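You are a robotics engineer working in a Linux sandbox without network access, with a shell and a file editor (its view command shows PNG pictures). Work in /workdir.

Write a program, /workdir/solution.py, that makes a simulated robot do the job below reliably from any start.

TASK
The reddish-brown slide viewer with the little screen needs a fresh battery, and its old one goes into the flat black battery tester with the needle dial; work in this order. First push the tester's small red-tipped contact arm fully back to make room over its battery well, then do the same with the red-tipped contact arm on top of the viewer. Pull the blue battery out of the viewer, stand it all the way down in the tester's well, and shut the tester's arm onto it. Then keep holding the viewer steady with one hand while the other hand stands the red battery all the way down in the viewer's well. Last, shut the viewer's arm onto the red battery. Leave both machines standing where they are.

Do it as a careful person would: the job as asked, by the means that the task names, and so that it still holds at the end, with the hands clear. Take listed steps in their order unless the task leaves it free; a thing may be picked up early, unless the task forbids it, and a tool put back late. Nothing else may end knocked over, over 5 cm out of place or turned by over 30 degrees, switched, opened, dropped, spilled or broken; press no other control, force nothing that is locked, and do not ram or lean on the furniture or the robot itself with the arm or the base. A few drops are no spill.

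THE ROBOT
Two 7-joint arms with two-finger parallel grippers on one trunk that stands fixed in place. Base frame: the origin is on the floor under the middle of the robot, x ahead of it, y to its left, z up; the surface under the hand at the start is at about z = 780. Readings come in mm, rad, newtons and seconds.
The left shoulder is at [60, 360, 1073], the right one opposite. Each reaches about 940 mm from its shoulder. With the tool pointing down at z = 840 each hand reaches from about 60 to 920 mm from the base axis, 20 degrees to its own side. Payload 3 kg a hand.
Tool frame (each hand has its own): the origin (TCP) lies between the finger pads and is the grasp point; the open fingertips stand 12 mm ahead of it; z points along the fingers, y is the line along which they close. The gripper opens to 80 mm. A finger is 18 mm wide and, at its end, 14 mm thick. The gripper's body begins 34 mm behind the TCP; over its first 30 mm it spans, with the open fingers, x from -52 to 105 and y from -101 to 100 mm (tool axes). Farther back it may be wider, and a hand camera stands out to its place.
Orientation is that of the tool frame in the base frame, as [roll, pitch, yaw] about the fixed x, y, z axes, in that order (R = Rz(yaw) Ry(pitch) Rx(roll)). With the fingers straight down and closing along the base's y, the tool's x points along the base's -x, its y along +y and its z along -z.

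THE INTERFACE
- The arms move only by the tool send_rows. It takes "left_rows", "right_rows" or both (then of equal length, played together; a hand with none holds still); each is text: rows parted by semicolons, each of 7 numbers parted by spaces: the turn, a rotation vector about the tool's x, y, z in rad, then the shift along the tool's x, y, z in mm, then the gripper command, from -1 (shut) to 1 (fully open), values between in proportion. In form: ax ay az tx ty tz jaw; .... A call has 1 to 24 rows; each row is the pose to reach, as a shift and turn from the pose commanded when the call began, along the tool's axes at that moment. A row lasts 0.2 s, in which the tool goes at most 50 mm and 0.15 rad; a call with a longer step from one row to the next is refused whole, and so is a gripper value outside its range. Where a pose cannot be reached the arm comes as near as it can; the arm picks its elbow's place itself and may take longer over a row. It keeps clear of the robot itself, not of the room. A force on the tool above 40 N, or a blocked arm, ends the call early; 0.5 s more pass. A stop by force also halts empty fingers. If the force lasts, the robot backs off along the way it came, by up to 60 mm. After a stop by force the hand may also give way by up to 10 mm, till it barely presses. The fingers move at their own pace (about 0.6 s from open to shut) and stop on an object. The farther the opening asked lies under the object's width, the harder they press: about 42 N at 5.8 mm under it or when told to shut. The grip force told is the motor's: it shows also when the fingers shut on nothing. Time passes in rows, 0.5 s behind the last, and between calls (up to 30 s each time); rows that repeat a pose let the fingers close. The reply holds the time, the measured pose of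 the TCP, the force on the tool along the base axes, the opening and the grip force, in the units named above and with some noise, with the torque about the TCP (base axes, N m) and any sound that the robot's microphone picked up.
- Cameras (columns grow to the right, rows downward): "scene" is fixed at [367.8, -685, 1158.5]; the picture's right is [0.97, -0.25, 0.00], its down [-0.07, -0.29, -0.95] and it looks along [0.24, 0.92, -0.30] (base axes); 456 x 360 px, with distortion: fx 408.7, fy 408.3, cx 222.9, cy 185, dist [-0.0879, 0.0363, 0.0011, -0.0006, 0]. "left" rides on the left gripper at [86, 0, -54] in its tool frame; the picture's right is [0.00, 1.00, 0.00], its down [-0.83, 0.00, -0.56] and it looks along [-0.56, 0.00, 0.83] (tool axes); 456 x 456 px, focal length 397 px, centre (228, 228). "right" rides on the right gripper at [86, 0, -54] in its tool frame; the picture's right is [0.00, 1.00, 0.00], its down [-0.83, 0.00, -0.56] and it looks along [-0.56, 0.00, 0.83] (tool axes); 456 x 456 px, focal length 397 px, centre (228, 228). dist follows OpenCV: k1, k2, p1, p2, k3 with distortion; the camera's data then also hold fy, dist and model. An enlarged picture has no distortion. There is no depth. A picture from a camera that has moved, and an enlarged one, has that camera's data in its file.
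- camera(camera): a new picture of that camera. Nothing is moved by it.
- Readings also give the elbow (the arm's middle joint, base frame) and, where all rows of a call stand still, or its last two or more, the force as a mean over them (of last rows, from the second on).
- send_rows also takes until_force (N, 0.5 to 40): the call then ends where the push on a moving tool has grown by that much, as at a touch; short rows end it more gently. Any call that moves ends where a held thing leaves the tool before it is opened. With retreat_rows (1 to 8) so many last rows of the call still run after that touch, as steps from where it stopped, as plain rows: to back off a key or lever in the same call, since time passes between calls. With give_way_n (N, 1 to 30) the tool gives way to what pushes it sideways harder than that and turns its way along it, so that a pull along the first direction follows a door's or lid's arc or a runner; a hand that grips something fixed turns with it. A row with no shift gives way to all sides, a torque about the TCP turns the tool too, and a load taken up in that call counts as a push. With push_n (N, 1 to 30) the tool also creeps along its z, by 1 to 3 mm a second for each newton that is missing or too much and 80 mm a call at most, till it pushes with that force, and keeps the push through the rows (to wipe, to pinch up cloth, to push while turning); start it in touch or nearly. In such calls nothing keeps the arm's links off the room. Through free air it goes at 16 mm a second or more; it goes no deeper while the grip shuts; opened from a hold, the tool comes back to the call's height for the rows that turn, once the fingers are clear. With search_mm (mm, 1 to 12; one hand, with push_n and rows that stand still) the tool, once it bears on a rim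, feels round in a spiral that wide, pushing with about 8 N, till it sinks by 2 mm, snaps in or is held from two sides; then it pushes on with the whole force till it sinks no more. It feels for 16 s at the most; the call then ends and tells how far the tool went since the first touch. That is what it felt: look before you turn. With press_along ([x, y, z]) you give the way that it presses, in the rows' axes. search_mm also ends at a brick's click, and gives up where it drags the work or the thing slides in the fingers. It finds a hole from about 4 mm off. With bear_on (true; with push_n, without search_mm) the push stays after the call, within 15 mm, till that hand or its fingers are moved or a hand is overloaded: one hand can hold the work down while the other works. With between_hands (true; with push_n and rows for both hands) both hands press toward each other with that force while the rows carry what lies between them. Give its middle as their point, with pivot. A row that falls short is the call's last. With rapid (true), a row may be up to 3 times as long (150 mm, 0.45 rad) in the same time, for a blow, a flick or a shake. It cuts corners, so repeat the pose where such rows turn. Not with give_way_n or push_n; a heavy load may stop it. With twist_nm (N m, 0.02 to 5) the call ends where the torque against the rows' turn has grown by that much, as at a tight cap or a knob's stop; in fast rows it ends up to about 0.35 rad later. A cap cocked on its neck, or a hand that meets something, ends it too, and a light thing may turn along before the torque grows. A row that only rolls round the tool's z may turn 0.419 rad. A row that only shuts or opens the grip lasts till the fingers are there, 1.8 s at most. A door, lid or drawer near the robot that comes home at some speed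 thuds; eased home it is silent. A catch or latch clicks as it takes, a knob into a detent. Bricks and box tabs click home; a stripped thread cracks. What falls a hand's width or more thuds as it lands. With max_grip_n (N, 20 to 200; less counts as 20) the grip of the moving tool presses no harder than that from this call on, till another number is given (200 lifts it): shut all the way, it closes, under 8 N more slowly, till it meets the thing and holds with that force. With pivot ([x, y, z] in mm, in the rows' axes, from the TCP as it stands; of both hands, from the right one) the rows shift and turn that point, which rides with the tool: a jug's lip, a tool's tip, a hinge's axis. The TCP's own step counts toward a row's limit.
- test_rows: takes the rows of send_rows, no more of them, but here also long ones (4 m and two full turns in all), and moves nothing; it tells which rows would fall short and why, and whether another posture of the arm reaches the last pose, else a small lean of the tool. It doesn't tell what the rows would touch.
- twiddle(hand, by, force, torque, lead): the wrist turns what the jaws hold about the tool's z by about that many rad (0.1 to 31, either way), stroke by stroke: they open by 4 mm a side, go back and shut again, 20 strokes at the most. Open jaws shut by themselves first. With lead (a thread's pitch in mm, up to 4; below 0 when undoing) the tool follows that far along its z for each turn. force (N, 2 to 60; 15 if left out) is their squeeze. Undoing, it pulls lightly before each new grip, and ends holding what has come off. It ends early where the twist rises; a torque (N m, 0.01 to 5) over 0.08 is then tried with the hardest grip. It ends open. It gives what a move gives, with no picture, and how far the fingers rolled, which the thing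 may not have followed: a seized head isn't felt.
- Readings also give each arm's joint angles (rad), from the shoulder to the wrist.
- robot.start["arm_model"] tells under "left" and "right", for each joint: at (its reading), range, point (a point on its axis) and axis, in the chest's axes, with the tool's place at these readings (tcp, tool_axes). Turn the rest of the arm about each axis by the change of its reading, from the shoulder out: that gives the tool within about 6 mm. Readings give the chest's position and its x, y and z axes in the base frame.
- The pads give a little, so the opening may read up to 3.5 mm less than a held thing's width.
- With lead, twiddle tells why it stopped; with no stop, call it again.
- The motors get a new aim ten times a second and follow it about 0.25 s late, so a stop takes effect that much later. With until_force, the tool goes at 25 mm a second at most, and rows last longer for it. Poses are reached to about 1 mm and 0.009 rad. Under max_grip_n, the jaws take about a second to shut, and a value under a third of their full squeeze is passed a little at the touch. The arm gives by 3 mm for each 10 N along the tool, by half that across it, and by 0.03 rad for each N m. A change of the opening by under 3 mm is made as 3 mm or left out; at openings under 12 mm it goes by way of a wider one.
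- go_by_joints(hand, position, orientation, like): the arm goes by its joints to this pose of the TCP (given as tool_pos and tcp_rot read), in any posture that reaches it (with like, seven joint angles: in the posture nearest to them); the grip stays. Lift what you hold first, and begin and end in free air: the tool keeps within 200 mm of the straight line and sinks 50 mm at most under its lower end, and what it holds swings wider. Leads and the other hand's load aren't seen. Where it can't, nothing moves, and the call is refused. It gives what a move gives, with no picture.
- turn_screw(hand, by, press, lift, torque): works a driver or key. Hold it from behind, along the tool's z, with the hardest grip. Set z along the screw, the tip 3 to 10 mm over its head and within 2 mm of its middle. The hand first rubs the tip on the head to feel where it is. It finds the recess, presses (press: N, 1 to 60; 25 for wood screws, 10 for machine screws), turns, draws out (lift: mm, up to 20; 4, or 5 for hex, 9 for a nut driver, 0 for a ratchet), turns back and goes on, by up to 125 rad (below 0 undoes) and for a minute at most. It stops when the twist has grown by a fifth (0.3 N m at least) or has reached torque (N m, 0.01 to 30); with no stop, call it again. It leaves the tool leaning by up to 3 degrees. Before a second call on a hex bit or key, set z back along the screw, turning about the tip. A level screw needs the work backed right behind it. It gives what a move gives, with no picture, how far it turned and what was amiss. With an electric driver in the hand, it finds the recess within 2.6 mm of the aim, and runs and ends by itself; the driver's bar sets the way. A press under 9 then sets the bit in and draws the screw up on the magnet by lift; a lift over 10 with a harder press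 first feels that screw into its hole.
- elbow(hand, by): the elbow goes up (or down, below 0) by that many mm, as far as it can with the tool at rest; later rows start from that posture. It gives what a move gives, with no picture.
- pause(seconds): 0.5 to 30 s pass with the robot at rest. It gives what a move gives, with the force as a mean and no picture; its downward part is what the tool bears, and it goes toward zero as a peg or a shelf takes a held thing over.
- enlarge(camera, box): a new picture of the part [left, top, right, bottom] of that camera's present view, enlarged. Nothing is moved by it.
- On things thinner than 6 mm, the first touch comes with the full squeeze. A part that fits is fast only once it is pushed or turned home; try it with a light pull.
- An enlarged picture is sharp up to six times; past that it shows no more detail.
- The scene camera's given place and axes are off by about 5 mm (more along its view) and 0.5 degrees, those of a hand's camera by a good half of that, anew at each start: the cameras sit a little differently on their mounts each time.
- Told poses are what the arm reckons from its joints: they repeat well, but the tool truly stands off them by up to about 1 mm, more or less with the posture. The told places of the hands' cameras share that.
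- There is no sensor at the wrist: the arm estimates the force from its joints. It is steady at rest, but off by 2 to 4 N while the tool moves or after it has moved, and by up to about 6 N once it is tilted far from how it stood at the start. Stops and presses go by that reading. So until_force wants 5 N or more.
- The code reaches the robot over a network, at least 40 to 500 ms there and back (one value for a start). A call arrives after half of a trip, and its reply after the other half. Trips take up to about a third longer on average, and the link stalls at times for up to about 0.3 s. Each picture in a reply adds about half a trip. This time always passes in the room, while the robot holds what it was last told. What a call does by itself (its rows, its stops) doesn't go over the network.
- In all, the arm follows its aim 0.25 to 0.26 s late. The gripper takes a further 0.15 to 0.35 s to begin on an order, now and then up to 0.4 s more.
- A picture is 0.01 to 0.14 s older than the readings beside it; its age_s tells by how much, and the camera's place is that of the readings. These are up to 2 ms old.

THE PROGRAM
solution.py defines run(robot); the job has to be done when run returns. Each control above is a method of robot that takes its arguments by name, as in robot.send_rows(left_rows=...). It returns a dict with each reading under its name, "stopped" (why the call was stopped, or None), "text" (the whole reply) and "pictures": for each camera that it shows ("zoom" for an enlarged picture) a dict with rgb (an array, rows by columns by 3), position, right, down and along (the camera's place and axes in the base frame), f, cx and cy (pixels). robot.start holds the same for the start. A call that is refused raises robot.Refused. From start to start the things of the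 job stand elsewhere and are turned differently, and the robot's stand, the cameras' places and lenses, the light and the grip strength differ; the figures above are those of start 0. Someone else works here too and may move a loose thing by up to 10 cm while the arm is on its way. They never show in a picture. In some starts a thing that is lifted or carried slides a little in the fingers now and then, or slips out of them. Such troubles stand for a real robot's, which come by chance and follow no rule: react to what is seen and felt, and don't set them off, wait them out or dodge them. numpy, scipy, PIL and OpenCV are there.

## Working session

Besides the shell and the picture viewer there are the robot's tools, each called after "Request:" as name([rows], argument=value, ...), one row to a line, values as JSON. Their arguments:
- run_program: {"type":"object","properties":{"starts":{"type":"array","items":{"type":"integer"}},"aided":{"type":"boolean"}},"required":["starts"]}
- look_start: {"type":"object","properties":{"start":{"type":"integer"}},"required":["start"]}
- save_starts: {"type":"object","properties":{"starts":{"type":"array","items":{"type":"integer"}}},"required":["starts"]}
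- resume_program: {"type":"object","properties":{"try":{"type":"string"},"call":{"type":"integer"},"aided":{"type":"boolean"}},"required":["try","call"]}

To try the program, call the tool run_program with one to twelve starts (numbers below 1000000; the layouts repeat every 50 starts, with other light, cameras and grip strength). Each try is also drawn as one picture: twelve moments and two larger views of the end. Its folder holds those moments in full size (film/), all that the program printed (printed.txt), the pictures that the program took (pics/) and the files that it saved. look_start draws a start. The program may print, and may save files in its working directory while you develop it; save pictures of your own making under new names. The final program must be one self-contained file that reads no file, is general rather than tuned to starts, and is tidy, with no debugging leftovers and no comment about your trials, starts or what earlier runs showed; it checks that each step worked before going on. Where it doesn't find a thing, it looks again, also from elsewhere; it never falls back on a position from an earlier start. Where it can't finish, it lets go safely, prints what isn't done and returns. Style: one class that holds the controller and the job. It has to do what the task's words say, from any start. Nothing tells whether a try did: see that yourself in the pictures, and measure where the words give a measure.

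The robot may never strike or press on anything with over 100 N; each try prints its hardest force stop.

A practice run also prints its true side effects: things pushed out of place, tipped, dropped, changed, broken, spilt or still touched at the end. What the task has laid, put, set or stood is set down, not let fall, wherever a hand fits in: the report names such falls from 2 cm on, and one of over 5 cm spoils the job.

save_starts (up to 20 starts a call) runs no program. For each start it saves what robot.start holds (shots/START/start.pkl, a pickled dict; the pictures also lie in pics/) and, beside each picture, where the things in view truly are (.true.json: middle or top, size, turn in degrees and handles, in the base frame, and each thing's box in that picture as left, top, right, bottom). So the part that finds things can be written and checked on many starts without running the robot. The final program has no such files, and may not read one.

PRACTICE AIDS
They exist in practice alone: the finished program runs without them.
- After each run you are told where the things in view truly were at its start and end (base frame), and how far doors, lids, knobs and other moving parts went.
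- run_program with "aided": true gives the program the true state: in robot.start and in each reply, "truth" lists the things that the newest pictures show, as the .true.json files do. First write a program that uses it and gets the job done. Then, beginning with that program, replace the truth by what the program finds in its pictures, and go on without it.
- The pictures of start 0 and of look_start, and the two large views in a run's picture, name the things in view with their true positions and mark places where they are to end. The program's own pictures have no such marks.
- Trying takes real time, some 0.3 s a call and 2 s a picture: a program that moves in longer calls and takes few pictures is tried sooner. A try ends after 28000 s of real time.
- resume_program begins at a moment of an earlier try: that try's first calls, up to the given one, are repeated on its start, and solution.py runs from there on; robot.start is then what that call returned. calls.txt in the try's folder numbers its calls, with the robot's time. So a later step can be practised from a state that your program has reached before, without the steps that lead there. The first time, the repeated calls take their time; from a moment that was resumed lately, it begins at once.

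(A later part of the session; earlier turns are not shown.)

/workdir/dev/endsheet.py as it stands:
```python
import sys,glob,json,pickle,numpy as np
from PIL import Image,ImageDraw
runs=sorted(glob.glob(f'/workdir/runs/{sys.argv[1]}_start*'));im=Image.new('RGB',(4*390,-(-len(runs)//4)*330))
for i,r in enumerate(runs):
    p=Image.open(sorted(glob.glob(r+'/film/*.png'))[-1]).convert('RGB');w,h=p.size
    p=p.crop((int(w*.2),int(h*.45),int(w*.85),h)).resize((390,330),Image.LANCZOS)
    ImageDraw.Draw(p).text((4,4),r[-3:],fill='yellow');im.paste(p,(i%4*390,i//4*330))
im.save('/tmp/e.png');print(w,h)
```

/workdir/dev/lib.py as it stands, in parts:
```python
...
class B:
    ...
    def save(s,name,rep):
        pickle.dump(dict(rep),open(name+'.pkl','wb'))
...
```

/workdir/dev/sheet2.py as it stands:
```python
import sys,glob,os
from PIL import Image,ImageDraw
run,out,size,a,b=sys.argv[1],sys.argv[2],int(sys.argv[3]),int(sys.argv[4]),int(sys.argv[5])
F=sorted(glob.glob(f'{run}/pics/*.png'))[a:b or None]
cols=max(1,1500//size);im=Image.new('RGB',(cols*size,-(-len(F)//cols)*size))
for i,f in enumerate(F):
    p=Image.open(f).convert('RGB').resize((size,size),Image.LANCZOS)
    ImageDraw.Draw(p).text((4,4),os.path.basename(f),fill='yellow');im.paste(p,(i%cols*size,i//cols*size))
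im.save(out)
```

View /tmp/e.png

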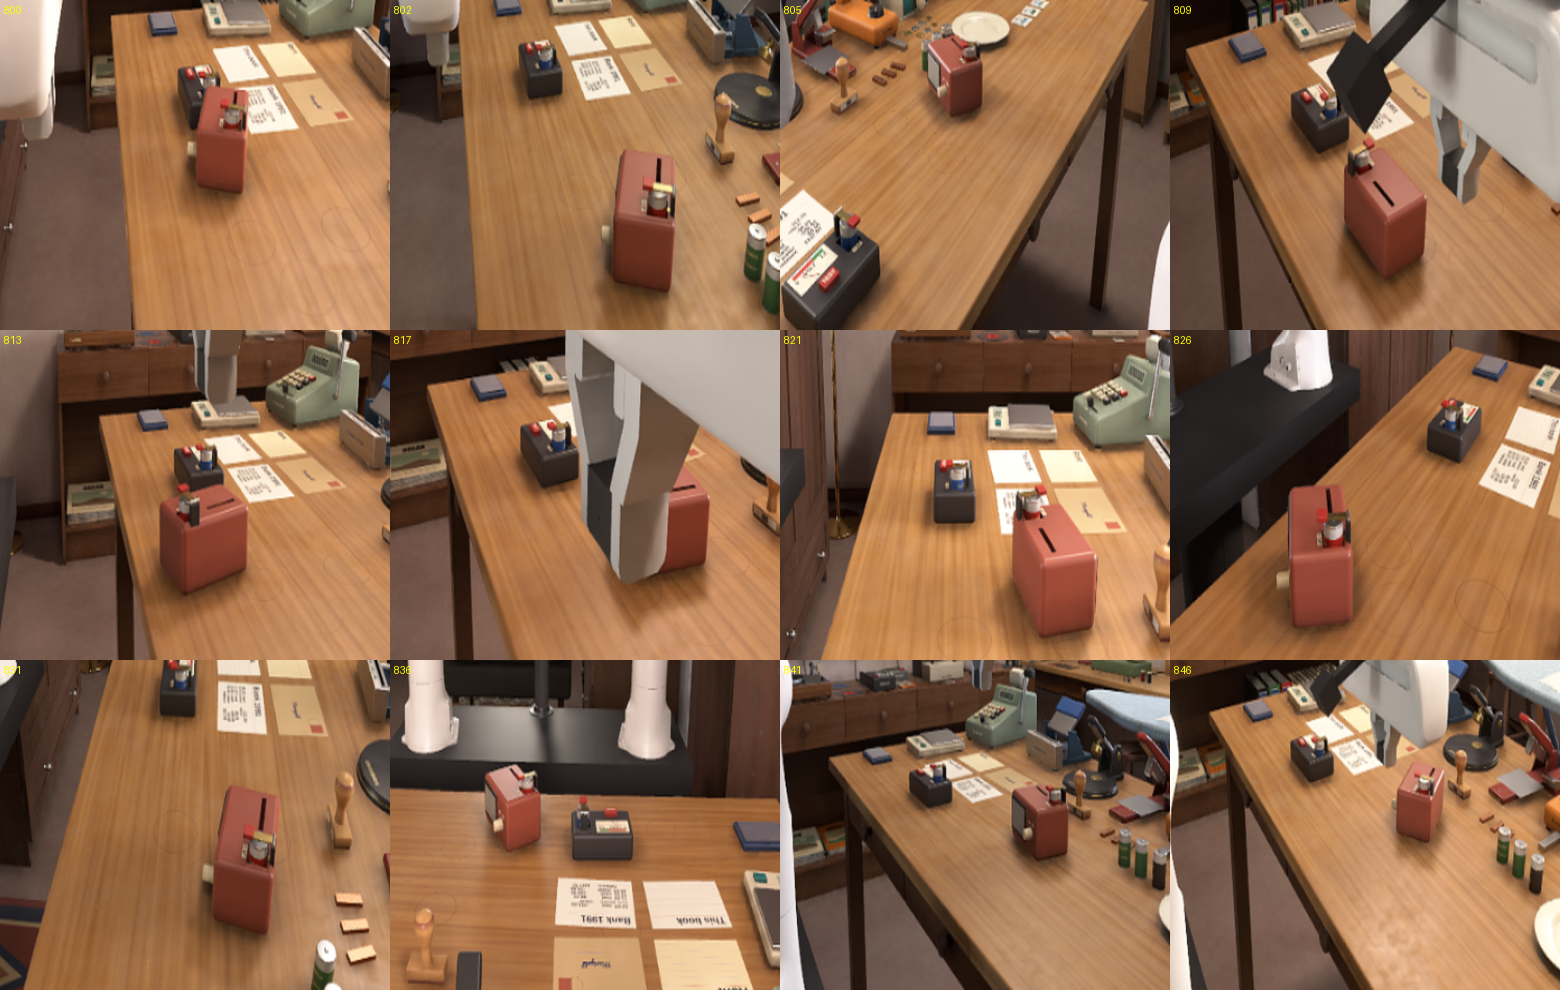

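Request:
run_program(starts=[854,856,857,860,864,868,870,873,874,875,878,879])

```text
start 854: the program ran to its end; ended at 229 s after 137 calls; force stops 0; side effects: none; picture: runs/055_start854/film.png
truly, at the start (base frame, mm): tester contact arm middle [577.0, 140.0, 846.0], turned to -0.0 degrees (shut 0.0, open 100.0); viewer contact arm middle [653.0, -28.0, 877.0], turned to 1.8 degrees (shut 0.0, open 100.0); battery middle [646.0, -24.0, 850.0], turned -118.0 degrees; tester well top [585.0, 140.0, 795.0], turned -90.0 degrees; slide viewer middle [643.0, -69.0, 827.0], turned 62.0 degrees; battery middle [514.0, 14.0, 805.0], turned -174.0 degrees; viewer battery well top [646.0, -25.0, 825.0], turned 62.0 degrees; test key middle [560.0, 202.0, 824.0], slid to -0.0 (shut 0.0, open 4.0); battery tester middle [580.0, 180.0, 812.0], turned -90.0 degrees; viewer switch middle [706.0, -58.0, 816.0], turned to 0.0 degrees (shut 0.0, open 60.0); book plate middle [722.0, 335.0, 780.0], turned -88.0 degrees; tare key middle [702.0, 486.0, 805.0], slid to -0.0 (shut 0.0, open 4.0); old statement middle [722.0, 160.0, 780.0], turned -92.0 degrees; record card middle [850.0, 335.0, 780.0], turned -90.0 degrees; stamp pad middle [550.0, 550.0, 787.0], turned 90.0 degrees; letter scale middle [770.0, 530.0, 794.0], turned -95.0 degrees
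truly, at the end (base frame, mm): tester contact arm middle [579.0, 141.0, 847.0], turned to 1.6 degrees (shut 0.0, open 100.0); viewer contact arm middle [651.0, -27.0, 877.0], turned to 1.4 degrees (shut 0.0, open 100.0); battery middle [587.0, 141.0, 820.0], turned 88.0 degrees; tester well top [586.0, 142.0, 795.0], turned -89.0 degrees; slide viewer middle [642.0, -68.0, 827.0], turned 63.0 degrees; battery middle [645.0, -23.0, 850.0], turned -166.0 degrees; viewer battery well top [645.0, -23.0, 825.0], turned 63.0 degrees; test key middle [561.0, 203.0, 824.0], slid to -0.0 (shut 0.0, open 4.0); battery tester middle [581.0, 181.0, 812.0], turned -89.0 degrees
truly, parts that move: tester contact arm turns from 0 (shut) to 100 (open) degrees: -0 at the start, -0 to 100 on the way, 1.6 at the end; viewer contact arm turns from 0 (shut) to 100 (open) degrees: 1.8 at the start, 1.2 to 100 on the way, 1.4 at the end; test key slides from 0 (shut) to 4 (open) mm: -0 at the start, -0 to -0 on the way, -0 at the end; viewer switch turns from 0 (shut) to 60 (open) degrees: 0 at the start, 0 to 0 on the way, 0 at the end; tare key slides from 0 (shut) to 4 (open) mm: -0 at the start, -0 to -0 on the way, -0 at the end

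start 856: the program ran to its end; ended at 252 s after 131 calls; force stops 0; side effects: none; picture: runs/055_start856/film.png
truly, at the start (base frame, mm): tester contact arm middle [577.0, 140.0, 846.0], turned to -0.0 degrees (shut 0.0, open 100.0); viewer contact arm middle [528.0, -333.0, 877.0], turned to 1.8 degrees (shut 0.0, open 100.0); battery middle [534.0, -337.0, 850.0], turned 56.0 degrees; tester well top [585.0, 140.0, 795.0], turned -90.0 degrees; slide viewer middle [542.0, -293.0, 827.0], turned -124.0 degrees; battery middle [462.0, 219.0, 805.0], turned -92.0 degrees; viewer battery well top [534.0, -337.0, 825.0], turned -124.0 degrees; test key middle [560.0, 202.0, 824.0], slid to -0.0 (shut 0.0, open 4.0); battery tester middle [580.0, 180.0, 812.0], turned -90.0 degrees; viewer switch middle [478.0, -297.0, 816.0], turned to 0.0 degrees (shut 0.0, open 60.0); old statement middle [722.0, 160.0, 780.0], turned -92.0 degrees; rechargeable battery middle [800.0, -340.0, 805.0], turned -71.0 degrees; rechargeable battery middle [800.0, -385.0, 805.0], turned -180.0 degrees; book plate middle [722.0, 335.0, 780.0], turned -88.0 degrees; battery middle [800.0, -430.0, 805.0], turned -157.0 degrees; seed envelope middle [850.0, 160.0, 780.0], turned -89.0 degrees
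truly, at the end (base frame, mm): tester contact arm middle [578.0, 140.0, 847.0], turned to 1.5 degrees (shut 0.0, open 100.0); viewer contact arm middle [531.0, -328.0, 877.0], turned to 1.3 degrees (shut 0.0, open 100.0); battery middle [584.0, 141.0, 820.0], turned 86.0 degrees; tester well top [585.0, 140.0, 795.0], turned -90.0 degrees; slide viewer middle [545.0, -288.0, 827.0], turned -124.0 degrees; battery middle [536.0, -332.0, 850.0], turned -23.0 degrees; viewer battery well top [537.0, -332.0, 825.0], turned -124.0 degrees; viewer switch middle [481.0, -292.0, 816.0], turned to 0.0 degrees (shut 0.0, open 60.0); stamp pad middle [550.0, 550.0, 787.0], turned 90.0 degrees; test key middle [560.0, 202.0, 824.0], slid to -0.0 (shut 0.0, open 4.0); battery tester middle [580.0, 180.0, 812.0], turned -90.0 degrees
truly, parts that move: tester contact arm turns from 0 (shut) to 100 (open) degrees: -0 at the start, -0 to 100 on the way, 1.5 at the end; viewer contact arm turns from 0 (shut) to 100 (open) degrees: 1.8 at the start, 1.1 to 100 on the way, 1.3 at the end; test key slides from 0 (shut) to 4 (open) mm: -0 at the start, -0 to -0 on the way, -0 at the end; viewer switch turns from 0 (shut) to 60 (open) degrees: 0 at the start, 0 to 0 on the way, 0 at the end; sorting table left drawer slides from 0 (shut) to 288 (open) mm: 0 at the start, 0 to 0 on the way, 0 at the end; tare key slides from 0 (shut) to 4 (open) mm: -0 at the start, -0 to -0 on the way, -0 at the end; sorting table middle drawer slides from 0 (shut) to 288 (open) mm: 0 at the start, 0 to 0 on the way, 0 at the end

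start 857: the program ran to its end; ended at 238 s after 127 calls; force stops 0; side effects: none; picture: runs/055_start857/film.png
truly, at the start (base frame, mm): tester contact arm middle [677.0, 240.0, 846.0], turned to -0.0 degrees (shut 0.0, open 100.0); viewer contact arm middle [685.0, -143.0, 877.0], turned to 1.8 degrees (shut 0.0, open 100.0); battery middle [691.0, -148.0, 850.0], turned 50.0 degrees; tester well top [685.0, 240.0, 795.0], turned -90.0 degrees; slide viewer middle [703.0, -105.0, 827.0], turned -130.0 degrees; battery middle [722.0, 143.0, 805.0], turned -52.0 degrees; viewer battery well top [691.0, -148.0, 825.0], turned -130.0 degrees; test key middle [660.0, 302.0, 824.0], slid to -0.0 (shut 0.0, open 4.0); battery tester middle [680.0, 280.0, 812.0], turned -90.0 degrees; viewer switch middle [639.0, -102.0, 816.0], turned to 0.0 degrees (shut 0.0, open 60.0); old statement middle [822.0, 260.0, 780.0], turned -92.0 degrees; rechargeable battery middle [900.0, -285.0, 805.0], turned -180.0 degrees; battery middle [900.0, -330.0, 805.0], turned -157.0 degrees; rechargeable battery middle [900.0, -240.0, 805.0], turned -71.0 degrees; book plate middle [822.0, 435.0, 780.0], turned -88.0 degrees; coin saucer middle [870.0, -460.0, 789.0], turned 90.0 degrees
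truly, at the end (base frame, mm): tester contact arm middle [682.0, 240.0, 847.0], turned to 1.3 degrees (shut 0.0, open 100.0); viewer contact arm middle [687.0, -141.0, 877.0], turned to 1.5 degrees (shut 0.0, open 100.0); battery middle [689.0, 240.0, 820.0], turned 135.0 degrees; tester well top [690.0, 241.0, 795.0], turned -88.0 degrees; slide viewer middle [705.0, -103.0, 827.0], turned -129.0 degrees; battery middle [693.0, -146.0, 850.0], turned -153.0 degrees; viewer battery well top [693.0, -146.0, 825.0], turned -129.0 degrees; test key middle [663.0, 302.0, 824.0], slid to -0.0 (shut 0.0, open 4.0)
truly, parts that move: tester contact arm turns from 0 (shut) to 100 (open) degrees: -0 at the start, -0 to 100 on the way, 1.3 at the end; viewer contact arm turns from 0 (shut) to 100 (open) degrees: 1.8 at the start, 1.1 to 100 on the way, 1.5 at the end; test key slides from 0 (shut) to 4 (open) mm: -0 at the start, -0 to -0 on the way, -0 at the end; viewer switch turns from 0 (shut) to 60 (open) degrees: 0 at the start, 0 to 0 on the way, 0 at the end; sorting table left drawer slides from 0 (shut) to 288 (open) mm: 0 at the start, 0 to 0 on the way, 0 at the end; tare key slides from 0 (shut) to 4 (open) mm: -0 at the start, -0 to -0 on the way, -0 at the end; sorting table middle drawer slides from 0 (shut) to 288 (open) mm: 0 at the start, 0 to 0 on the way, 0 at the end

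start 860: the program ran to its end; ended at 232 s after 123 calls; force stops 0; side effects: none; picture: runs/055_start860/film.png
truly, at the start (base frame, mm): tester contact arm middle [577.0, 140.0, 846.0], turned to -0.0 degrees (shut 0.0, open 100.0); viewer contact arm middle [424.0, -199.0, 877.0], turned to 1.8 degrees (shut 0.0, open 100.0); battery middle [417.0, -203.0, 850.0], turned -58.0 degrees; tester well top [585.0, 140.0, 795.0], turned -90.0 degrees; slide viewer middle [454.0, -229.0, 827.0], turned 122.0 degrees; battery middle [462.0, 255.0, 805.0], turned 9.0 degrees; viewer battery well top [417.0, -203.0, 825.0], turned 122.0 degrees; test key middle [560.0, 202.0, 824.0], slid to -0.0 (shut 0.0, open 4.0); battery tester middle [580.0, 180.0, 812.0], turned -90.0 degrees; viewer switch middle [477.0, -168.0, 816.0], turned to 0.0 degrees (shut 0.0, open 60.0); old statement middle [722.0, 160.0, 780.0], turned -92.0 degrees; book plate middle [722.0, 335.0, 780.0], turned -88.0 degrees; seed envelope middle [850.0, 160.0, 780.0], turned -89.0 degrees; record card middle [850.0, 335.0, 780.0], turned -90.0 degrees; sorting table left drawer middle [611.0, 307.0, 683.0], slid to 0.0 (shut 0.0, open 288.0); sorting table middle drawer middle [611.0, -200.0, 683.0], slid to 0.0 (shut 0.0, open 288.0)
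truly, at the end (base frame, mm): tester contact arm middle [578.0, 141.0, 847.0], turned to 1.5 degrees (shut 0.0, open 100.0); viewer contact arm middle [420.0, -199.0, 877.0], turned to 1.5 degrees (shut 0.0, open 100.0); battery middle [585.0, 141.0, 820.0], turned 78.0 degrees; tester well top [585.0, 141.0, 795.0], turned -90.0 degrees; slide viewer middle [451.0, -228.0, 827.0], turned 123.0 degrees; battery middle [413.0, -203.0, 850.0], turned 52.0 degrees; viewer battery well top [414.0, -203.0, 825.0], turned 123.0 degrees; stamp pad middle [550.0, 550.0, 787.0], turned 90.0 degrees; test key middle [560.0, 203.0, 824.0], slid to -0.0 (shut 0.0, open 4.0); viewer switch middle [473.0, -167.0, 816.0], turned to 0.0 degrees (shut 0.0, open 60.0); battery tester middle [580.0, 181.0, 812.0], turned -90.0 degrees
truly, parts that move: tester contact arm turns from 0 (shut) to 100 (open) degrees: -0 at the start, -0 to 100 on the way, 1.5 at the end; viewer contact arm turns from 0 (shut) to 100 (open) degrees: 1.8 at the start, 1.3 to 100 on the way, 1.5 at the end; test key slides from 0 (shut) to 4 (open) mm: -0 at the start, -0 to -0 on the way, -0 at the end; viewer switch turns from 0 (shut) to 60 (open) degrees: 0 at the start, 0 to 0 on the way, 0 at the end; sorting table left drawer slides from 0 (shut) to 288 (open) mm: 0 at the start, 0 to 0 on the way, 0 at the end; sorting table middle drawer slides from 0 (shut) to 288 (open) mm: 0 at the start, 0 to 0 on the way, 0 at the end; tare key slides from 0 (shut) to 4 (open) mm: -0 at the start, -0 to -0 on the way, -0 at the end

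start 864: the program ran to its end; ended at 280 s after 144 calls; force stops 0; side effects: none; picture: runs/055_start864/film.png
truly, at the start (base frame, mm): tester contact arm middle [577.0, 140.0, 846.0], turned to -0.0 degrees (shut 0.0, open 100.0); viewer contact arm middle [604.0, -136.0, 877.0], turned to 1.8 degrees (shut 0.0, open 100.0); battery middle [605.0, -143.0, 850.0], turned 7.0 degrees; tester well top [585.0, 140.0, 795.0], turned -90.0 degrees; slide viewer middle [643.0, -121.0, 827.0], turned -173.0 degrees; battery middle [432.0, -121.0, 805.0], turned 168.0 degrees; viewer battery well top [605.0, -143.0, 825.0], turned -173.0 degrees; test key middle [560.0, 202.0, 824.0], slid to -0.0 (shut 0.0, open 4.0); battery tester middle [580.0, 180.0, 812.0], turned -90.0 degrees; old statement middle [722.0, 160.0, 780.0], turned -92.0 degrees; rechargeable battery middle [800.0, -340.0, 805.0], turned -71.0 degrees; book plate middle [722.0, 335.0, 780.0], turned -88.0 degrees; rechargeable battery middle [800.0, -385.0, 805.0], turned -180.0 degrees; sorting table middle drawer middle [611.0, -200.0, 683.0], slid to 0.0 (shut 0.0, open 288.0); battery middle [800.0, -430.0, 805.0], turned -157.0 degrees; sorting table left drawer middle [611.0, 307.0, 683.0], slid to 0.0 (shut 0.0, open 288.0)
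truly, at the end (base frame, mm): tester contact arm middle [580.0, 142.0, 847.0], turned to 1.4 degrees (shut 0.0, open 100.0); viewer contact arm middle [604.0, -137.0, 877.0], turned to 1.6 degrees (shut 0.0, open 100.0); battery middle [588.0, 143.0, 820.0], turned 90.0 degrees; tester well top [588.0, 143.0, 795.0], turned -89.0 degrees; slide viewer middle [644.0, -121.0, 827.0], turned -173.0 degrees; battery middle [605.0, -144.0, 850.0], turned -92.0 degrees; viewer battery well top [605.0, -144.0, 825.0], turned -173.0 degrees; stamp pad middle [550.0, 550.0, 787.0], turned 90.0 degrees; test key middle [562.0, 204.0, 824.0], slid to -0.0 (shut 0.0, open 4.0); battery tester middle [582.0, 182.0, 812.0], turned -89.0 degrees
truly, parts that move: tester contact arm turns from 0 (shut) to 100 (open) degrees: -0 at the start, -0 to 100 on the way, 1.4 at the end; viewer contact arm turns from 0 (shut) to 100 (open) degrees: 1.8 at the start, 1.3 to 100 on the way, 1.6 at the end; test key slides from 0 (shut) to 4 (open) mm: -0 at the start, -0 to -0 on the way, -0 at the end; sorting table middle drawer slides from 0 (shut) to 288 (open) mm: 0 at the start, 0 to 0 on the way, 0 at the end; sorting table left drawer slides from 0 (shut) to 288 (open) mm: 0 at the start, 0 to 0 on the way, 0 at the end; tare key slides from 0 (shut) to 4 (open) mm: -0 at the start, -0 to -0 on the way, -0 at the end; viewer switch turns from 0 (shut) to 60 (open) degrees: 0 at the start, 0 to 0 on the way, 0 at the end

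start 868: the program ran to its end; ended at 314 s after 146 calls; force stops 0; side effects: none; picture: runs/055_start868/film.png
truly, at the start (base frame, mm): tester contact arm middle [577.0, 90.0, 846.0], turned to -0.0 degrees (shut 0.0, open 100.0); viewer contact arm middle [596.0, -379.0, 877.0], turned to 1.8 degrees (shut 0.0, open 100.0); battery middle [600.0, -373.0, 850.0], turned 149.0 degrees; tester well top [585.0, 90.0, 795.0], turned -90.0 degrees; slide viewer middle [556.0, -366.0, 827.0], turned -31.0 degrees; battery middle [479.0, -193.0, 805.0], turned -30.0 degrees; viewer battery well top [600.0, -372.0, 825.0], turned -31.0 degrees; viewer switch middle [562.0, -430.0, 816.0], turned to 0.0 degrees (shut 0.0, open 60.0); test key middle [560.0, 152.0, 824.0], slid to -0.0 (shut 0.0, open 4.0); battery tester middle [580.0, 130.0, 812.0], turned -90.0 degrees; old statement middle [722.0, 110.0, 780.0], turned -92.0 degrees; rechargeable battery middle [800.0, -435.0, 805.0], turned -180.0 degrees; rechargeable battery middle [800.0, -390.0, 805.0], turned -71.0 degrees; battery middle [800.0, -480.0, 805.0], turned -157.0 degrees; coin saucer middle [770.0, -610.0, 789.0], turned 90.0 degrees; seed envelope middle [850.0, 110.0, 780.0], turned -89.0 degrees
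truly, at the end (base frame, mm): tester contact arm middle [578.0, 91.0, 847.0], turned to 1.4 degrees (shut 0.0, open 100.0); viewer contact arm middle [593.0, -378.0, 877.0], turned to 1.7 degrees (shut 0.0, open 100.0); battery middle [586.0, 91.0, 820.0], turned 69.0 degrees; tester well top [586.0, 91.0, 795.0], turned -90.0 degrees; slide viewer middle [553.0, -364.0, 827.0], turned -32.0 degrees; battery middle [596.0, -370.0, 850.0], turned -165.0 degrees; viewer battery well top [597.0, -371.0, 825.0], turned -32.0 degrees; viewer switch middle [559.0, -429.0, 816.0], turned to 0.0 degrees (shut 0.0, open 60.0); test key middle [560.0, 153.0, 824.0], slid to -0.0 (shut 0.0, open 4.0)
truly, parts that move: tester contact arm turns from 0 (shut) to 100 (open) degrees: -0 at the start, -0 to 100 on the way, 1.4 at the end; viewer contact arm turns from 0 (shut) to 100 (open) degrees: 1.8 at the start, 1.1 to 100 on the way, 1.7 at the end; viewer switch turns from 0 (shut) to 60 (open) degrees: 0 at the start, 0 to 0 on the way, 0 at the end; test key slides from 0 (shut) to 4 (open) mm: -0 at the start, -0 to -0 on the way, -0 at the end; tare key slides from 0 (shut) to 4 (open) mm: -0 at the start, -0 to -0 on the way, -0 at the end

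start 870: the program ran to its end; ended at 235 s after 133 calls; force stops 0; side effects: none; picture: runs/055_start870/film.png
truly, at the start (base frame, mm): tester contact arm middle [577.0, 140.0, 846.0], turned to -0.0 degrees (shut 0.0, open 100.0); viewer contact arm middle [777.0, -36.0, 877.0], turned to 1.8 degrees (shut 0.0, open 100.0); battery middle [785.0, -37.0, 850.0], turned 86.0 degrees; tester well top [585.0, 140.0, 795.0], turned -90.0 degrees; slide viewer middle [770.0, 6.0, 827.0], turned -94.0 degrees; battery middle [417.0, 13.0, 805.0], turned 158.0 degrees; viewer battery well top [785.0, -36.0, 825.0], turned -94.0 degrees; test key middle [560.0, 202.0, 824.0], slid to -0.0 (shut 0.0, open 4.0); battery tester middle [580.0, 180.0, 812.0], turned -90.0 degrees; old statement middle [722.0, 160.0, 780.0], turned -92.0 degrees; viewer switch middle [716.0, -29.0, 816.0], turned to 0.0 degrees (shut 0.0, open 60.0); book plate middle [722.0, 335.0, 780.0], turned -88.0 degrees; rechargeable battery middle [800.0, -340.0, 805.0], turned -71.0 degrees; sorting table left drawer middle [611.0, 307.0, 683.0], slid to 0.0 (shut 0.0, open 288.0); rechargeable battery middle [800.0, -385.0, 805.0], turned -180.0 degrees; sorting table middle drawer middle [611.0, -200.0, 683.0], slid to 0.0 (shut 0.0, open 288.0)
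truly, at the end (base frame, mm): tester contact arm middle [579.0, 140.0, 847.0], turned to 1.4 degrees (shut 0.0, open 100.0); viewer contact arm middle [778.0, -35.0, 877.0], turned to 1.7 degrees (shut 0.0, open 100.0); battery middle [586.0, 140.0, 820.0], turned 95.0 degrees; tester well top [587.0, 140.0, 795.0], turned -89.0 degrees; slide viewer middle [771.0, 7.0, 827.0], turned -94.0 degrees; battery middle [785.0, -35.0, 850.0], turned -79.0 degrees; viewer battery well top [785.0, -35.0, 825.0], turned -94.0 degrees; stamp pad middle [550.0, 550.0, 787.0], turned 90.0 degrees; test key middle [561.0, 202.0, 824.0], slid to -0.0 (shut 0.0, open 4.0)
truly, parts that move: tester contact arm turns from 0 (shut) to 100 (open) degrees: -0 at the start, -0 to 100 on the way, 1.4 at the end; viewer contact arm turns from 0 (shut) to 100 (open) degrees: 1.8 at the start, 1.1 to 100 on the way, 1.7 at the end; test key slides from 0 (shut) to 4 (open) mm: -0 at the start, -0 to -0 on the way, -0 at the end; viewer switch turns from 0 (shut) to 60 (open) degrees: 0 at the start, 0 to 0 on the way, 0 at the end; sorting table left drawer slides from 0 (shut) to 288 (open) mm: 0 at the start, 0 to 0 on the way, 0 at the end; sorting table middle drawer slides from 0 (shut) to 288 (open) mm: 0 at the start, 0 to 0 on the way, 0 at the end; seal press lever turns from 0 (shut) to 36 (open) degrees: -0 at the start, -0 to -0 on the way, -0 at the end

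start 873: the program ran to its end; ended at 238 s after 129 calls; force stops 0; side effects: none; picture: runs/055_start873/film.png
truly, at the start (base frame, mm): tester contact arm middle [627.0, 140.0, 846.0], turned to -0.0 degrees (shut 0.0, open 100.0); viewer contact arm middle [651.0, -111.0, 877.0], turned to 1.8 degrees (shut 0.0, open 100.0); battery middle [657.0, -115.0, 850.0], turned 51.0 degrees; tester well top [635.0, 140.0, 795.0], turned -90.0 degrees; slide viewer middle [669.0, -72.0, 827.0], turned -129.0 degrees; battery middle [607.0, 71.0, 805.0], turned -103.0 degrees; viewer battery well top [657.0, -115.0, 825.0], turned -129.0 degrees; test key middle [610.0, 202.0, 824.0], slid to -0.0 (shut 0.0, open 4.0); battery tester middle [630.0, 180.0, 812.0], turned -90.0 degrees; old statement middle [772.0, 160.0, 780.0], turned -92.0 degrees; book plate middle [772.0, 335.0, 780.0], turned -88.0 degrees; viewer switch middle [605.0, -70.0, 816.0], turned to 0.0 degrees (shut 0.0, open 60.0); tare key middle [752.0, 486.0, 805.0], slid to -0.0 (shut 0.0, open 4.0); seed envelope middle [900.0, 160.0, 780.0], turned -89.0 degrees; record card middle [900.0, 335.0, 780.0], turned -90.0 degrees
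truly, at the end (base frame, mm): tester contact arm middle [630.0, 140.0, 847.0], turned to 1.4 degrees (shut 0.0, open 100.0); viewer contact arm middle [653.0, -112.0, 877.0], turned to 1.4 degrees (shut 0.0, open 100.0); battery middle [637.0, 140.0, 820.0], turned 87.0 degrees; tester well top [637.0, 140.0, 795.0], turned -89.0 degrees; slide viewer middle [671.0, -73.0, 827.0], turned -128.0 degrees; battery middle [658.0, -116.0, 850.0], turned -52.0 degrees; viewer battery well top [659.0, -117.0, 825.0], turned -128.0 degrees; stamp pad middle [600.0, 550.0, 787.0], turned 90.0 degrees; test key middle [611.0, 201.0, 824.0], slid to -0.0 (shut 0.0, open 4.0)
truly, parts that move: tester contact arm turns from 0 (shut) to 100 (open) degrees: -0 at the start, -0 to 100 on the way, 1.4 at the end; viewer contact arm turns from 0 (shut) to 100 (open) degrees: 1.8 at the start, 1.1 to 100 on the way, 1.4 at the end; test key slides from 0 (shut) to 4 (open) mm: -0 at the start, -0 to -0 on the way, -0 at the end; viewer switch turns from 0 (shut) to 60 (open) degrees: 0 at the start, 0 to 0 on the way, 0 at the end; tare key slides from 0 (shut) to 4 (open) mm: -0 at the start, -0 to -0 on the way, -0 at the end

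start 874: the program ran to its end; ended at 251 s after 142 calls; force stops 0; side effects: none; picture: runs/055_start874/film.png
truly, at the start (base frame, mm): tester contact arm middle [577.0, 140.0, 846.0], turned to -0.0 degrees (shut 0.0, open 100.0); viewer contact arm middle [730.0, -144.0, 877.0], turned to 1.8 degrees (shut 0.0, open 100.0); battery middle [725.0, -150.0, 850.0], turned -41.0 degrees; tester well top [585.0, 140.0, 795.0], turned -90.0 degrees; slide viewer middle [767.0, -164.0, 827.0], turned 139.0 degrees; battery middle [425.0, 1.0, 805.0], turned -7.0 degrees; viewer battery well top [725.0, -150.0, 825.0], turned 139.0 degrees; test key middle [560.0, 202.0, 824.0], slid to -0.0 (shut 0.0, open 4.0); battery tester middle [580.0, 180.0, 812.0], turned -90.0 degrees; rechargeable battery middle [800.0, -340.0, 805.0], turned -71.0 degrees; rechargeable battery middle [800.0, -385.0, 805.0], turned -180.0 degrees; old statement middle [722.0, 160.0, 780.0], turned -92.0 degrees; viewer switch middle [772.0, -100.0, 816.0], turned to 0.0 degrees (shut 0.0, open 60.0); battery middle [800.0, -430.0, 805.0], turned -157.0 degrees; sorting table middle drawer middle [611.0, -200.0, 683.0], slid to 0.0 (shut 0.0, open 288.0)
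truly, at the end (base frame, mm): tester contact arm middle [579.0, 141.0, 847.0], turned to 1.5 degrees (shut 0.0, open 100.0); viewer contact arm middle [730.0, -145.0, 877.0], turned to 1.4 degrees (shut 0.0, open 100.0); battery middle [588.0, 141.0, 820.0], turned 60.0 degrees; tester well top [587.0, 141.0, 795.0], turned -89.0 degrees; slide viewer middle [767.0, -164.0, 827.0], turned 139.0 degrees; battery middle [725.0, -149.0, 850.0], turned 103.0 degrees; viewer battery well top [725.0, -150.0, 825.0], turned 139.0 degrees; test key middle [561.0, 203.0, 824.0], slid to -0.0 (shut 0.0, open 4.0); battery tester middle [581.0, 181.0, 812.0], turned -89.0 degrees
truly, parts that move: tester contact arm turns from 0 (shut) to 100 (open) degrees: -0 at the start, -0 to 100 on the way, 1.5 at the end; viewer contact arm turns from 0 (shut) to 100 (open) degrees: 1.8 at the start, 1.2 to 100 on the way, 1.4 at the end; test key slides from 0 (shut) to 4 (open) mm: -0 at the start, -0 to -0 on the way, -0 at the end; viewer switch turns from 0 (shut) to 60 (open) degrees: 0 at the start, 0 to 0 on the way, 0 at the end; sorting table middle drawer slides from 0 (shut) to 288 (open) mm: 0 at the start, 0 to 0 on the way, 0 at the end; tare key slides from 0 (shut) to 4 (open) mm: -0 at the start, -0 to -0 on the way, -0 at the end; desk stapler lever turns from 0 (shut) to 36 (open) degrees: -0 at the start, -0 to -0 on the way, -0 at the end; seal press lever turns from 0 (shut) to 36 (open) degrees: -0 at the start, -0 to -0 on the way, -0 at the end

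start 875: the program ran to its end; ended at 289 s after 133 calls; force stops 0; side effects: none; picture: runs/055_start875/film.png
truly, at the start (base frame, mm): tester contact arm middle [577.0, 140.0, 846.0], turned to -0.0 degrees (shut 0.0, open 100.0); viewer contact arm middle [734.0, -52.0, 877.0], turned to 1.8 degrees (shut 0.0, open 100.0); battery middle [741.0, -51.0, 850.0], turned 95.0 degrees; tester well top [585.0, 140.0, 795.0], turned -90.0 degrees; slide viewer middle [720.0, -12.0, 827.0], turned -85.0 degrees; battery middle [445.0, 77.0, 805.0], turned 15.0 degrees; viewer battery well top [741.0, -51.0, 825.0], turned -85.0 degrees; test key middle [560.0, 202.0, 824.0], slid to -0.0 (shut 0.0, open 4.0); battery tester middle [580.0, 180.0, 812.0], turned -90.0 degrees; viewer switch middle [672.0, -55.0, 816.0], turned to 0.0 degrees (shut 0.0, open 60.0); book plate middle [722.0, 335.0, 780.0], turned -88.0 degrees; tare key middle [702.0, 486.0, 805.0], slid to -0.0 (shut 0.0, open 4.0); stamp pad middle [550.0, 550.0, 787.0], turned 90.0 degrees; old statement middle [722.0, 160.0, 780.0], turned -92.0 degrees; letter scale middle [770.0, 530.0, 794.0], turned -95.0 degrees; record card middle [850.0, 335.0, 780.0], turned -90.0 degrees
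truly, at the end (base frame, mm): tester contact arm middle [578.0, 145.0, 847.0], turned to 1.3 degrees (shut 0.0, open 100.0); viewer contact arm middle [735.0, -52.0, 877.0], turned to 1.4 degrees (shut 0.0, open 100.0); battery middle [585.0, 144.0, 820.0], turned 76.0 degrees; tester well top [585.0, 144.0, 795.0], turned -91.0 degrees; slide viewer middle [721.0, -12.0, 827.0], turned -84.0 degrees; battery middle [741.0, -51.0, 850.0], turned 169.0 degrees; viewer battery well top [743.0, -51.0, 825.0], turned -84.0 degrees; stamp pad middle [550.0, 550.0, 787.0], turned 90.0 degrees; test key middle [561.0, 207.0, 824.0], slid to -0.0 (shut 0.0, open 4.0); battery tester middle [581.0, 184.0, 812.0], turned -91.0 degrees
truly, parts that move: tester contact arm turns from 0 (shut) to 100 (open) degrees: -0 at the start, -0 to 100 on the way, 1.3 at the end; viewer contact arm turns from 0 (shut) to 100 (open) degrees: 1.8 at the start, 1.1 to 100 on the way, 1.4 at the end; test key slides from 0 (shut) to 4 (open) mm: -0 at the start, -0 to -0 on the way, -0 at the end; viewer switch turns from 0 (shut) to 60 (open) degrees: 0 at the start, 0 to 0 on the way, 0 at the end; tare key slides from 0 (shut) to 4 (open) mm: -0 at the start, -0 to -0 on the way, -0 at the end

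start 878: the program ran to its end; ended at 265 s after 149 calls; force stops 0; side effects: none; picture: runs/055_start878/film.png
truly, at the start (base frame, mm): tester contact arm middle [577.0, 90.0, 846.0], turned to -0.0 degrees (shut 0.0, open 100.0); viewer contact arm middle [587.0, -346.0, 877.0], turned to 1.8 degrees (shut 0.0, open 100.0); battery middle [584.0, -352.0, 850.0], turned -23.0 degrees; tester well top [585.0, 90.0, 795.0], turned -90.0 degrees; slide viewer middle [628.0, -352.0, 827.0], turned 157.0 degrees; battery middle [547.0, 8.0, 805.0], turned 149.0 degrees; viewer battery well top [584.0, -352.0, 825.0], turned 157.0 degrees; test key middle [560.0, 152.0, 824.0], slid to -0.0 (shut 0.0, open 4.0); battery tester middle [580.0, 130.0, 812.0], turned -90.0 degrees
truly, at the end (base frame, mm): tester contact arm middle [579.0, 91.0, 847.0], turned to 1.4 degrees (shut 0.0, open 100.0); viewer contact arm middle [587.0, -347.0, 877.0], turned to 1.6 degrees (shut 0.0, open 100.0); battery middle [585.0, 91.0, 820.0], turned 54.0 degrees; tester well top [586.0, 91.0, 795.0], turned -89.0 degrees; slide viewer middle [628.0, -354.0, 827.0], turned 157.0 degrees; battery middle [583.0, -354.0, 850.0], turned -69.0 degrees; viewer battery well top [584.0, -354.0, 825.0], turned 157.0 degrees; stamp pad middle [550.0, 500.0, 787.0], turned 90.0 degrees; test key middle [561.0, 153.0, 824.0], slid to -0.0 (shut 0.0, open 4.0)
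truly, parts that move: tester contact arm turns from 0 (shut) to 100 (open) degrees: -0 at the start, -0 to 100 on the way, 1.4 at the end; viewer contact arm turns from 0 (shut) to 100 (open) degrees: 1.8 at the start, 1.2 to 100 on the way, 1.6 at the end; test key slides from 0 (shut) to 4 (open) mm: -0 at the start, -0 to -0 on the way, -0 at the end; sorting table left drawer slides from 0 (shut) to 288 (open) mm: 0 at the start, 0 to 0 on the way, 0 at the end; tare key slides from 0 (shut) to 4 (open) mm: -0 at the start, -0 to -0 on the way, -0 at the end; sorting table middle drawer slides from 0 (shut) to 288 (open) mm: 0 at the start, 0 to 0 on the way, 0 at the end; viewer switch turns from 0 (shut) to 60 (open) degrees: 0 at the start, 0 to 0 on the way, 0 at the end

start 879: the program ran to its end; ended at 229 s after 129 calls; force stops 0; side effects: none; picture: runs/055_start879/film.png
truly, at the start (base frame, mm): tester contact arm middle [577.0, 140.0, 846.0], turned to -0.0 degrees (shut 0.0, open 100.0); viewer contact arm middle [480.0, -284.0, 877.0], turned to 1.8 degrees (shut 0.0, open 100.0); battery middle [478.0, -291.0, 850.0], turned -18.0 degrees; tester well top [585.0, 140.0, 795.0], turned -90.0 degrees; slide viewer middle [522.0, -287.0, 827.0], turned 162.0 degrees; battery middle [583.0, 29.0, 805.0], turned 174.0 degrees; viewer battery well top [478.0, -291.0, 825.0], turned 162.0 degrees; viewer switch middle [501.0, -226.0, 816.0], turned to 0.0 degrees (shut 0.0, open 60.0); stamp pad middle [550.0, 550.0, 787.0], turned 90.0 degrees; tare key middle [702.0, 486.0, 805.0], slid to -0.0 (shut 0.0, open 4.0)
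truly, at the end (base frame, mm): tester contact arm middle [577.0, 141.0, 847.0], turned to 1.4 degrees (shut 0.0, open 100.0); viewer contact arm middle [482.0, -288.0, 877.0], turned to 1.4 degrees (shut 0.0, open 100.0); battery middle [585.0, 142.0, 820.0], turned 81.0 degrees; tester well top [585.0, 141.0, 795.0], turned -90.0 degrees; slide viewer middle [524.0, -290.0, 827.0], turned 164.0 degrees; battery middle [479.0, -296.0, 850.0], turned -143.0 degrees; viewer battery well top [480.0, -295.0, 825.0], turned 164.0 degrees; stamp pad middle [550.0, 550.0, 787.0], turned 90.0 degrees; viewer switch middle [501.0, -229.0, 816.0], turned to 0.0 degrees (shut 0.0, open 60.0); test key middle [560.0, 203.0, 824.0], slid to -0.0 (shut 0.0, open 4.0); battery tester middle [580.0, 181.0, 812.0], turned -90.0 degrees
truly, parts that move: tester contact arm turns from 0 (shut) to 100 (open) degrees: -0 at the start, -0 to 100 on the way, 1.4 at the end; viewer contact arm turns from 0 (shut) to 100 (open) degrees: 1.8 at the start, 1.2 to 100 on the way, 1.4 at the end; viewer switch turns from 0 (shut) to 60 (open) degrees: 0 at the start, 0 to 0 on the way, 0 at the end; tare key slides from 0 (shut) to 4 (open) mm: -0 at the start, -0 to -0 on the way, -0 at the end; test key slides from 0 (shut) to 4 (open) mm: -0 at the start, -0 to -0 on the way, -0 at the end; sorting table left drawer slides from 0 (shut) to 288 (open) mm: 0 at the start, 0 to 0 on the way, 0 at the end; sorting table middle drawer slides from 0 (shut) to 288 (open) mm: 0 at the start, 0 to 0 on the way, 0 at the end
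```

```bash
cd /workdir; for d in runs/055_start*; do echo -n "${d##*start}: "; awk '{c=$4; printf "%s", (c=="camera"?"C":(c=="send_rows"?"r":"g"))}' $d/calls.txt; echo; cat $d/printed.txt; done; python3 dev/endsheet.py 055; cmp solution.py dev/solution_054.py && cmp solution.py runs/055_start879/solution.py && echo same
```

```text
854: CCgCCCggCgCgCgggCgCgCgCrgCrrrrgCrrrCrggCrrrgggCrrrCrgggCrrrrgCrrrrrgggCrCrrrCrgggCrrrgggCrrrCrggCrggggCrCrCrrrggggCrrrCrCrrrCrgCrrrCrggCg
856: CCCCgCgCggCgCgCgggCgCgCgCrgCrrrrgCrrrCrgggCrrrgCrrrCrggCrrrrggCrrrrrgggCrCrrrCggCrrrrggCrrrCrgCrggCrCrCrrrggCrrrCrCrrrCrgCrrrCrggCg
857: CCCggCgCgCgggCgCgCgCrgCrrrrgCrrrCrgggggCrrrgCrrrCrgCrrrrgggCrrrrrgggCrCrrrCgggCrrrrggCrrrCrrgCrCrCrrrgggCrrrCrCrrrCrgCrrrCrggCg
860: CCCCgCgCggCgCgCgggCgCgCgCrgCrrrrgCrrrCrggCrrrggCrrrCrgCrrrrrggCrCrrrCrggCrrrggCrrrCrggCrggCrCrCrrrggCrrrCrCrrrCrgCrrrCrggCg
864: CCCCgCggCgCgCgggCgCgCgCrgCrrrrgCrrrCrggCrrrggggCrrrCrggggCrrrrgCrrrrrgggCrCrrrCggCrrrrggCrrrCrgCrgCrCrCrrrrCrgCrCrCrrrgggCrrrCrCrrrCrgCrrrCrgCgg
868: CCgCgCCCggCgCgCgggCgCgCgCrgCrrrrgCrrrCrgggCrrrgCrrrCrCgggCgCrrrrgCrrrrrgggggCrCrrrCggCrrrrgCrrrCrggCrgCrCrCrrrggggCrrrgCrCrrrCrggCrrrrgCrrrCrgCggg
870: CCCCgCgCggCgCgCgggCgCgCgCgCrgCrrrrgCrrrCrggggCrrrgCrrrCrgCrrrrggCrrrrrgggCrCrrrCggCrrrrggCrrrCrgCrgCrCrCrrrgggCrrrgCrCrrrCrggCrrrCrgg
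873: CCCggCgCgCgggCgCgCgCrgCrrrrgCrrrCrgggggCrrrgCrrrCrgCrrrrgCrrrrrggggCrCrrrCggCrrrrggCrrrCrgCrgCrCrCrrrgggCrrrgCrCrrrCrgCrrrCrgggCg
874: CCCCgCgCggCgCgCgggCgCgCgCrgCrrrrgCrrrCrgCrrrggggCrrrCrgCrrrrggCrrrrrggggCrCrrrCrgggCrrrgCrrrCrggCrggCrCrCrrrgggCrrrgCrCrrrCrgCrrrrgCrrrCrgggCg
875: CCgCgCCggCgCgCgggCgCgCgCrgCrrrrgCrrrCrggggCrrrgCrrrCrggCrrrrgggCrrrrrgggCrCrrrCggCrrrrggCrrrCrgCrgCrCrCrrrgggCrrrgCrCrrrCrgCrrrCrgCgg
878: CCCggCgCgCgggCgCgCgCrgCrrrrgCrrrCrggCrrrgggCrrrCrggCgCgCgggCrrrrggCrrrrrggCrCrrrCrggCrrrgCrrrCrgCrggggCrCrCrrrgggggCrrrCrCrrrCrrggggCrrrgCrrrCrgCggg
879: CCgCgCCggCgCgCgggCgCgCgCrgCrrrrgCrrrCrgCrrrggCrrrCrgggCrrrrgCrrrrrggCrCrrrCggCrrrrggCrrrCrgCrgCrCrCrrrgggCrrrgCrCrrrCrgCrrrCrggCg
640 400
same
```

View /tmp/e.png

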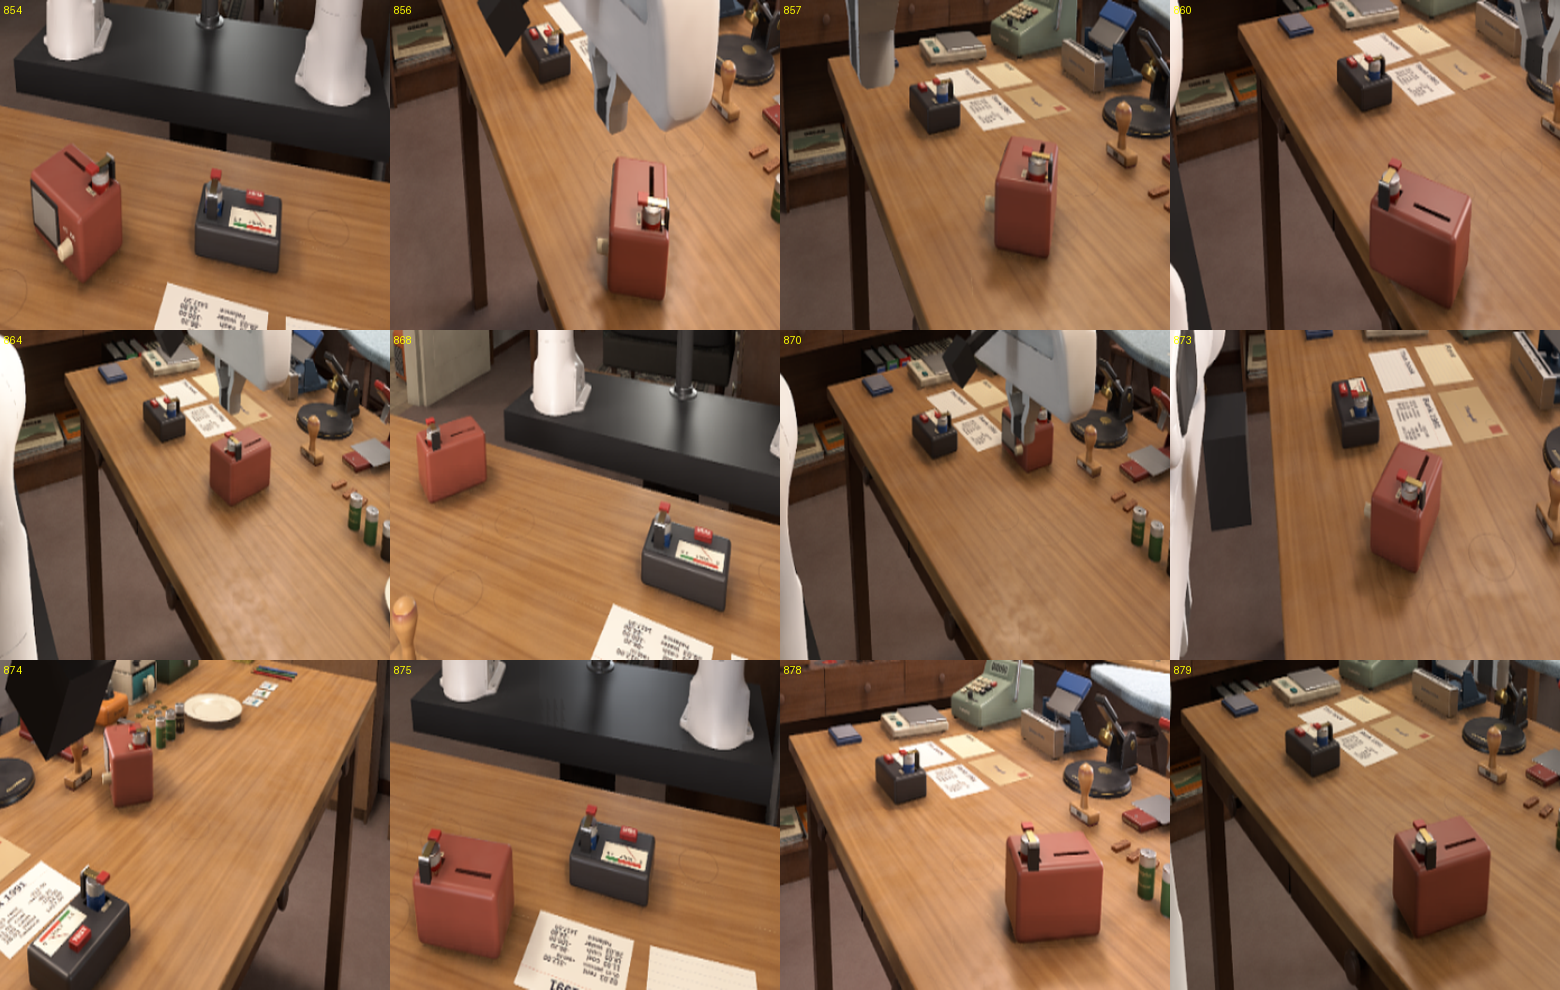

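```bash
cd /workdir; ls runs/055_start864/pics/*.png | wc -l; python3 dev/sheet2.py runs/055_start864 /tmp/a.png 300 -15 -5; python3 dev/sheet2.py runs/054_start817 /tmp/b.png 300 20 25; python3 - <<'E'
from PIL import Image
a,b=Image.open('/tmp/a.png'),Image.open('/tmp/b.png')
im=Image.new('RGB',(a.width,a.height+b.height));im.paste(a,(0,0));im.paste(b,(0,a.height));im.save('/tmp/c.png')
E
sed -n 100,118p runs/055_start864/calls.txt | tr '\n' ';'; echo; sed -n 68,82p runs/054_start817/calls.txt | tr '\n' ';'
```

```text
44
100 202.2 s send_rows;101 202.5 s camera;102 204.9 s send_rows;103 205.2 s camera;104 206.4 s send_rows;105 208.4 s send_rows;106 209.8 s send_rows;107 211.6 s send_rows;108 211.8 s camera;109 216.1 s send_rows;110 217.7 s go_by_joints;111 217.9 s camera;112 221.3 s send_rows;113 221.6 s camera;114 223.9 s send_rows;115 224.2 s camera;116 225.4 s send_rows;117 227.3 s send_rows;118 229.5 s send_rows;
68 122.3 s send_rows;69 129.3 s go_by_joints;70 130.3 s go_by_joints;71 130.3 s camera;72 134.1 s send_rows;73 134.2 s camera;74 136.3 s send_rows;75 136.4 s camera;76 140.0 s send_rows;77 140.1 s camera;78 144.2 s send_rows;79 145.3 s send_rows;80 147.3 s send_rows;81 147.4 s camera;82 149.4 s send_rows;
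```

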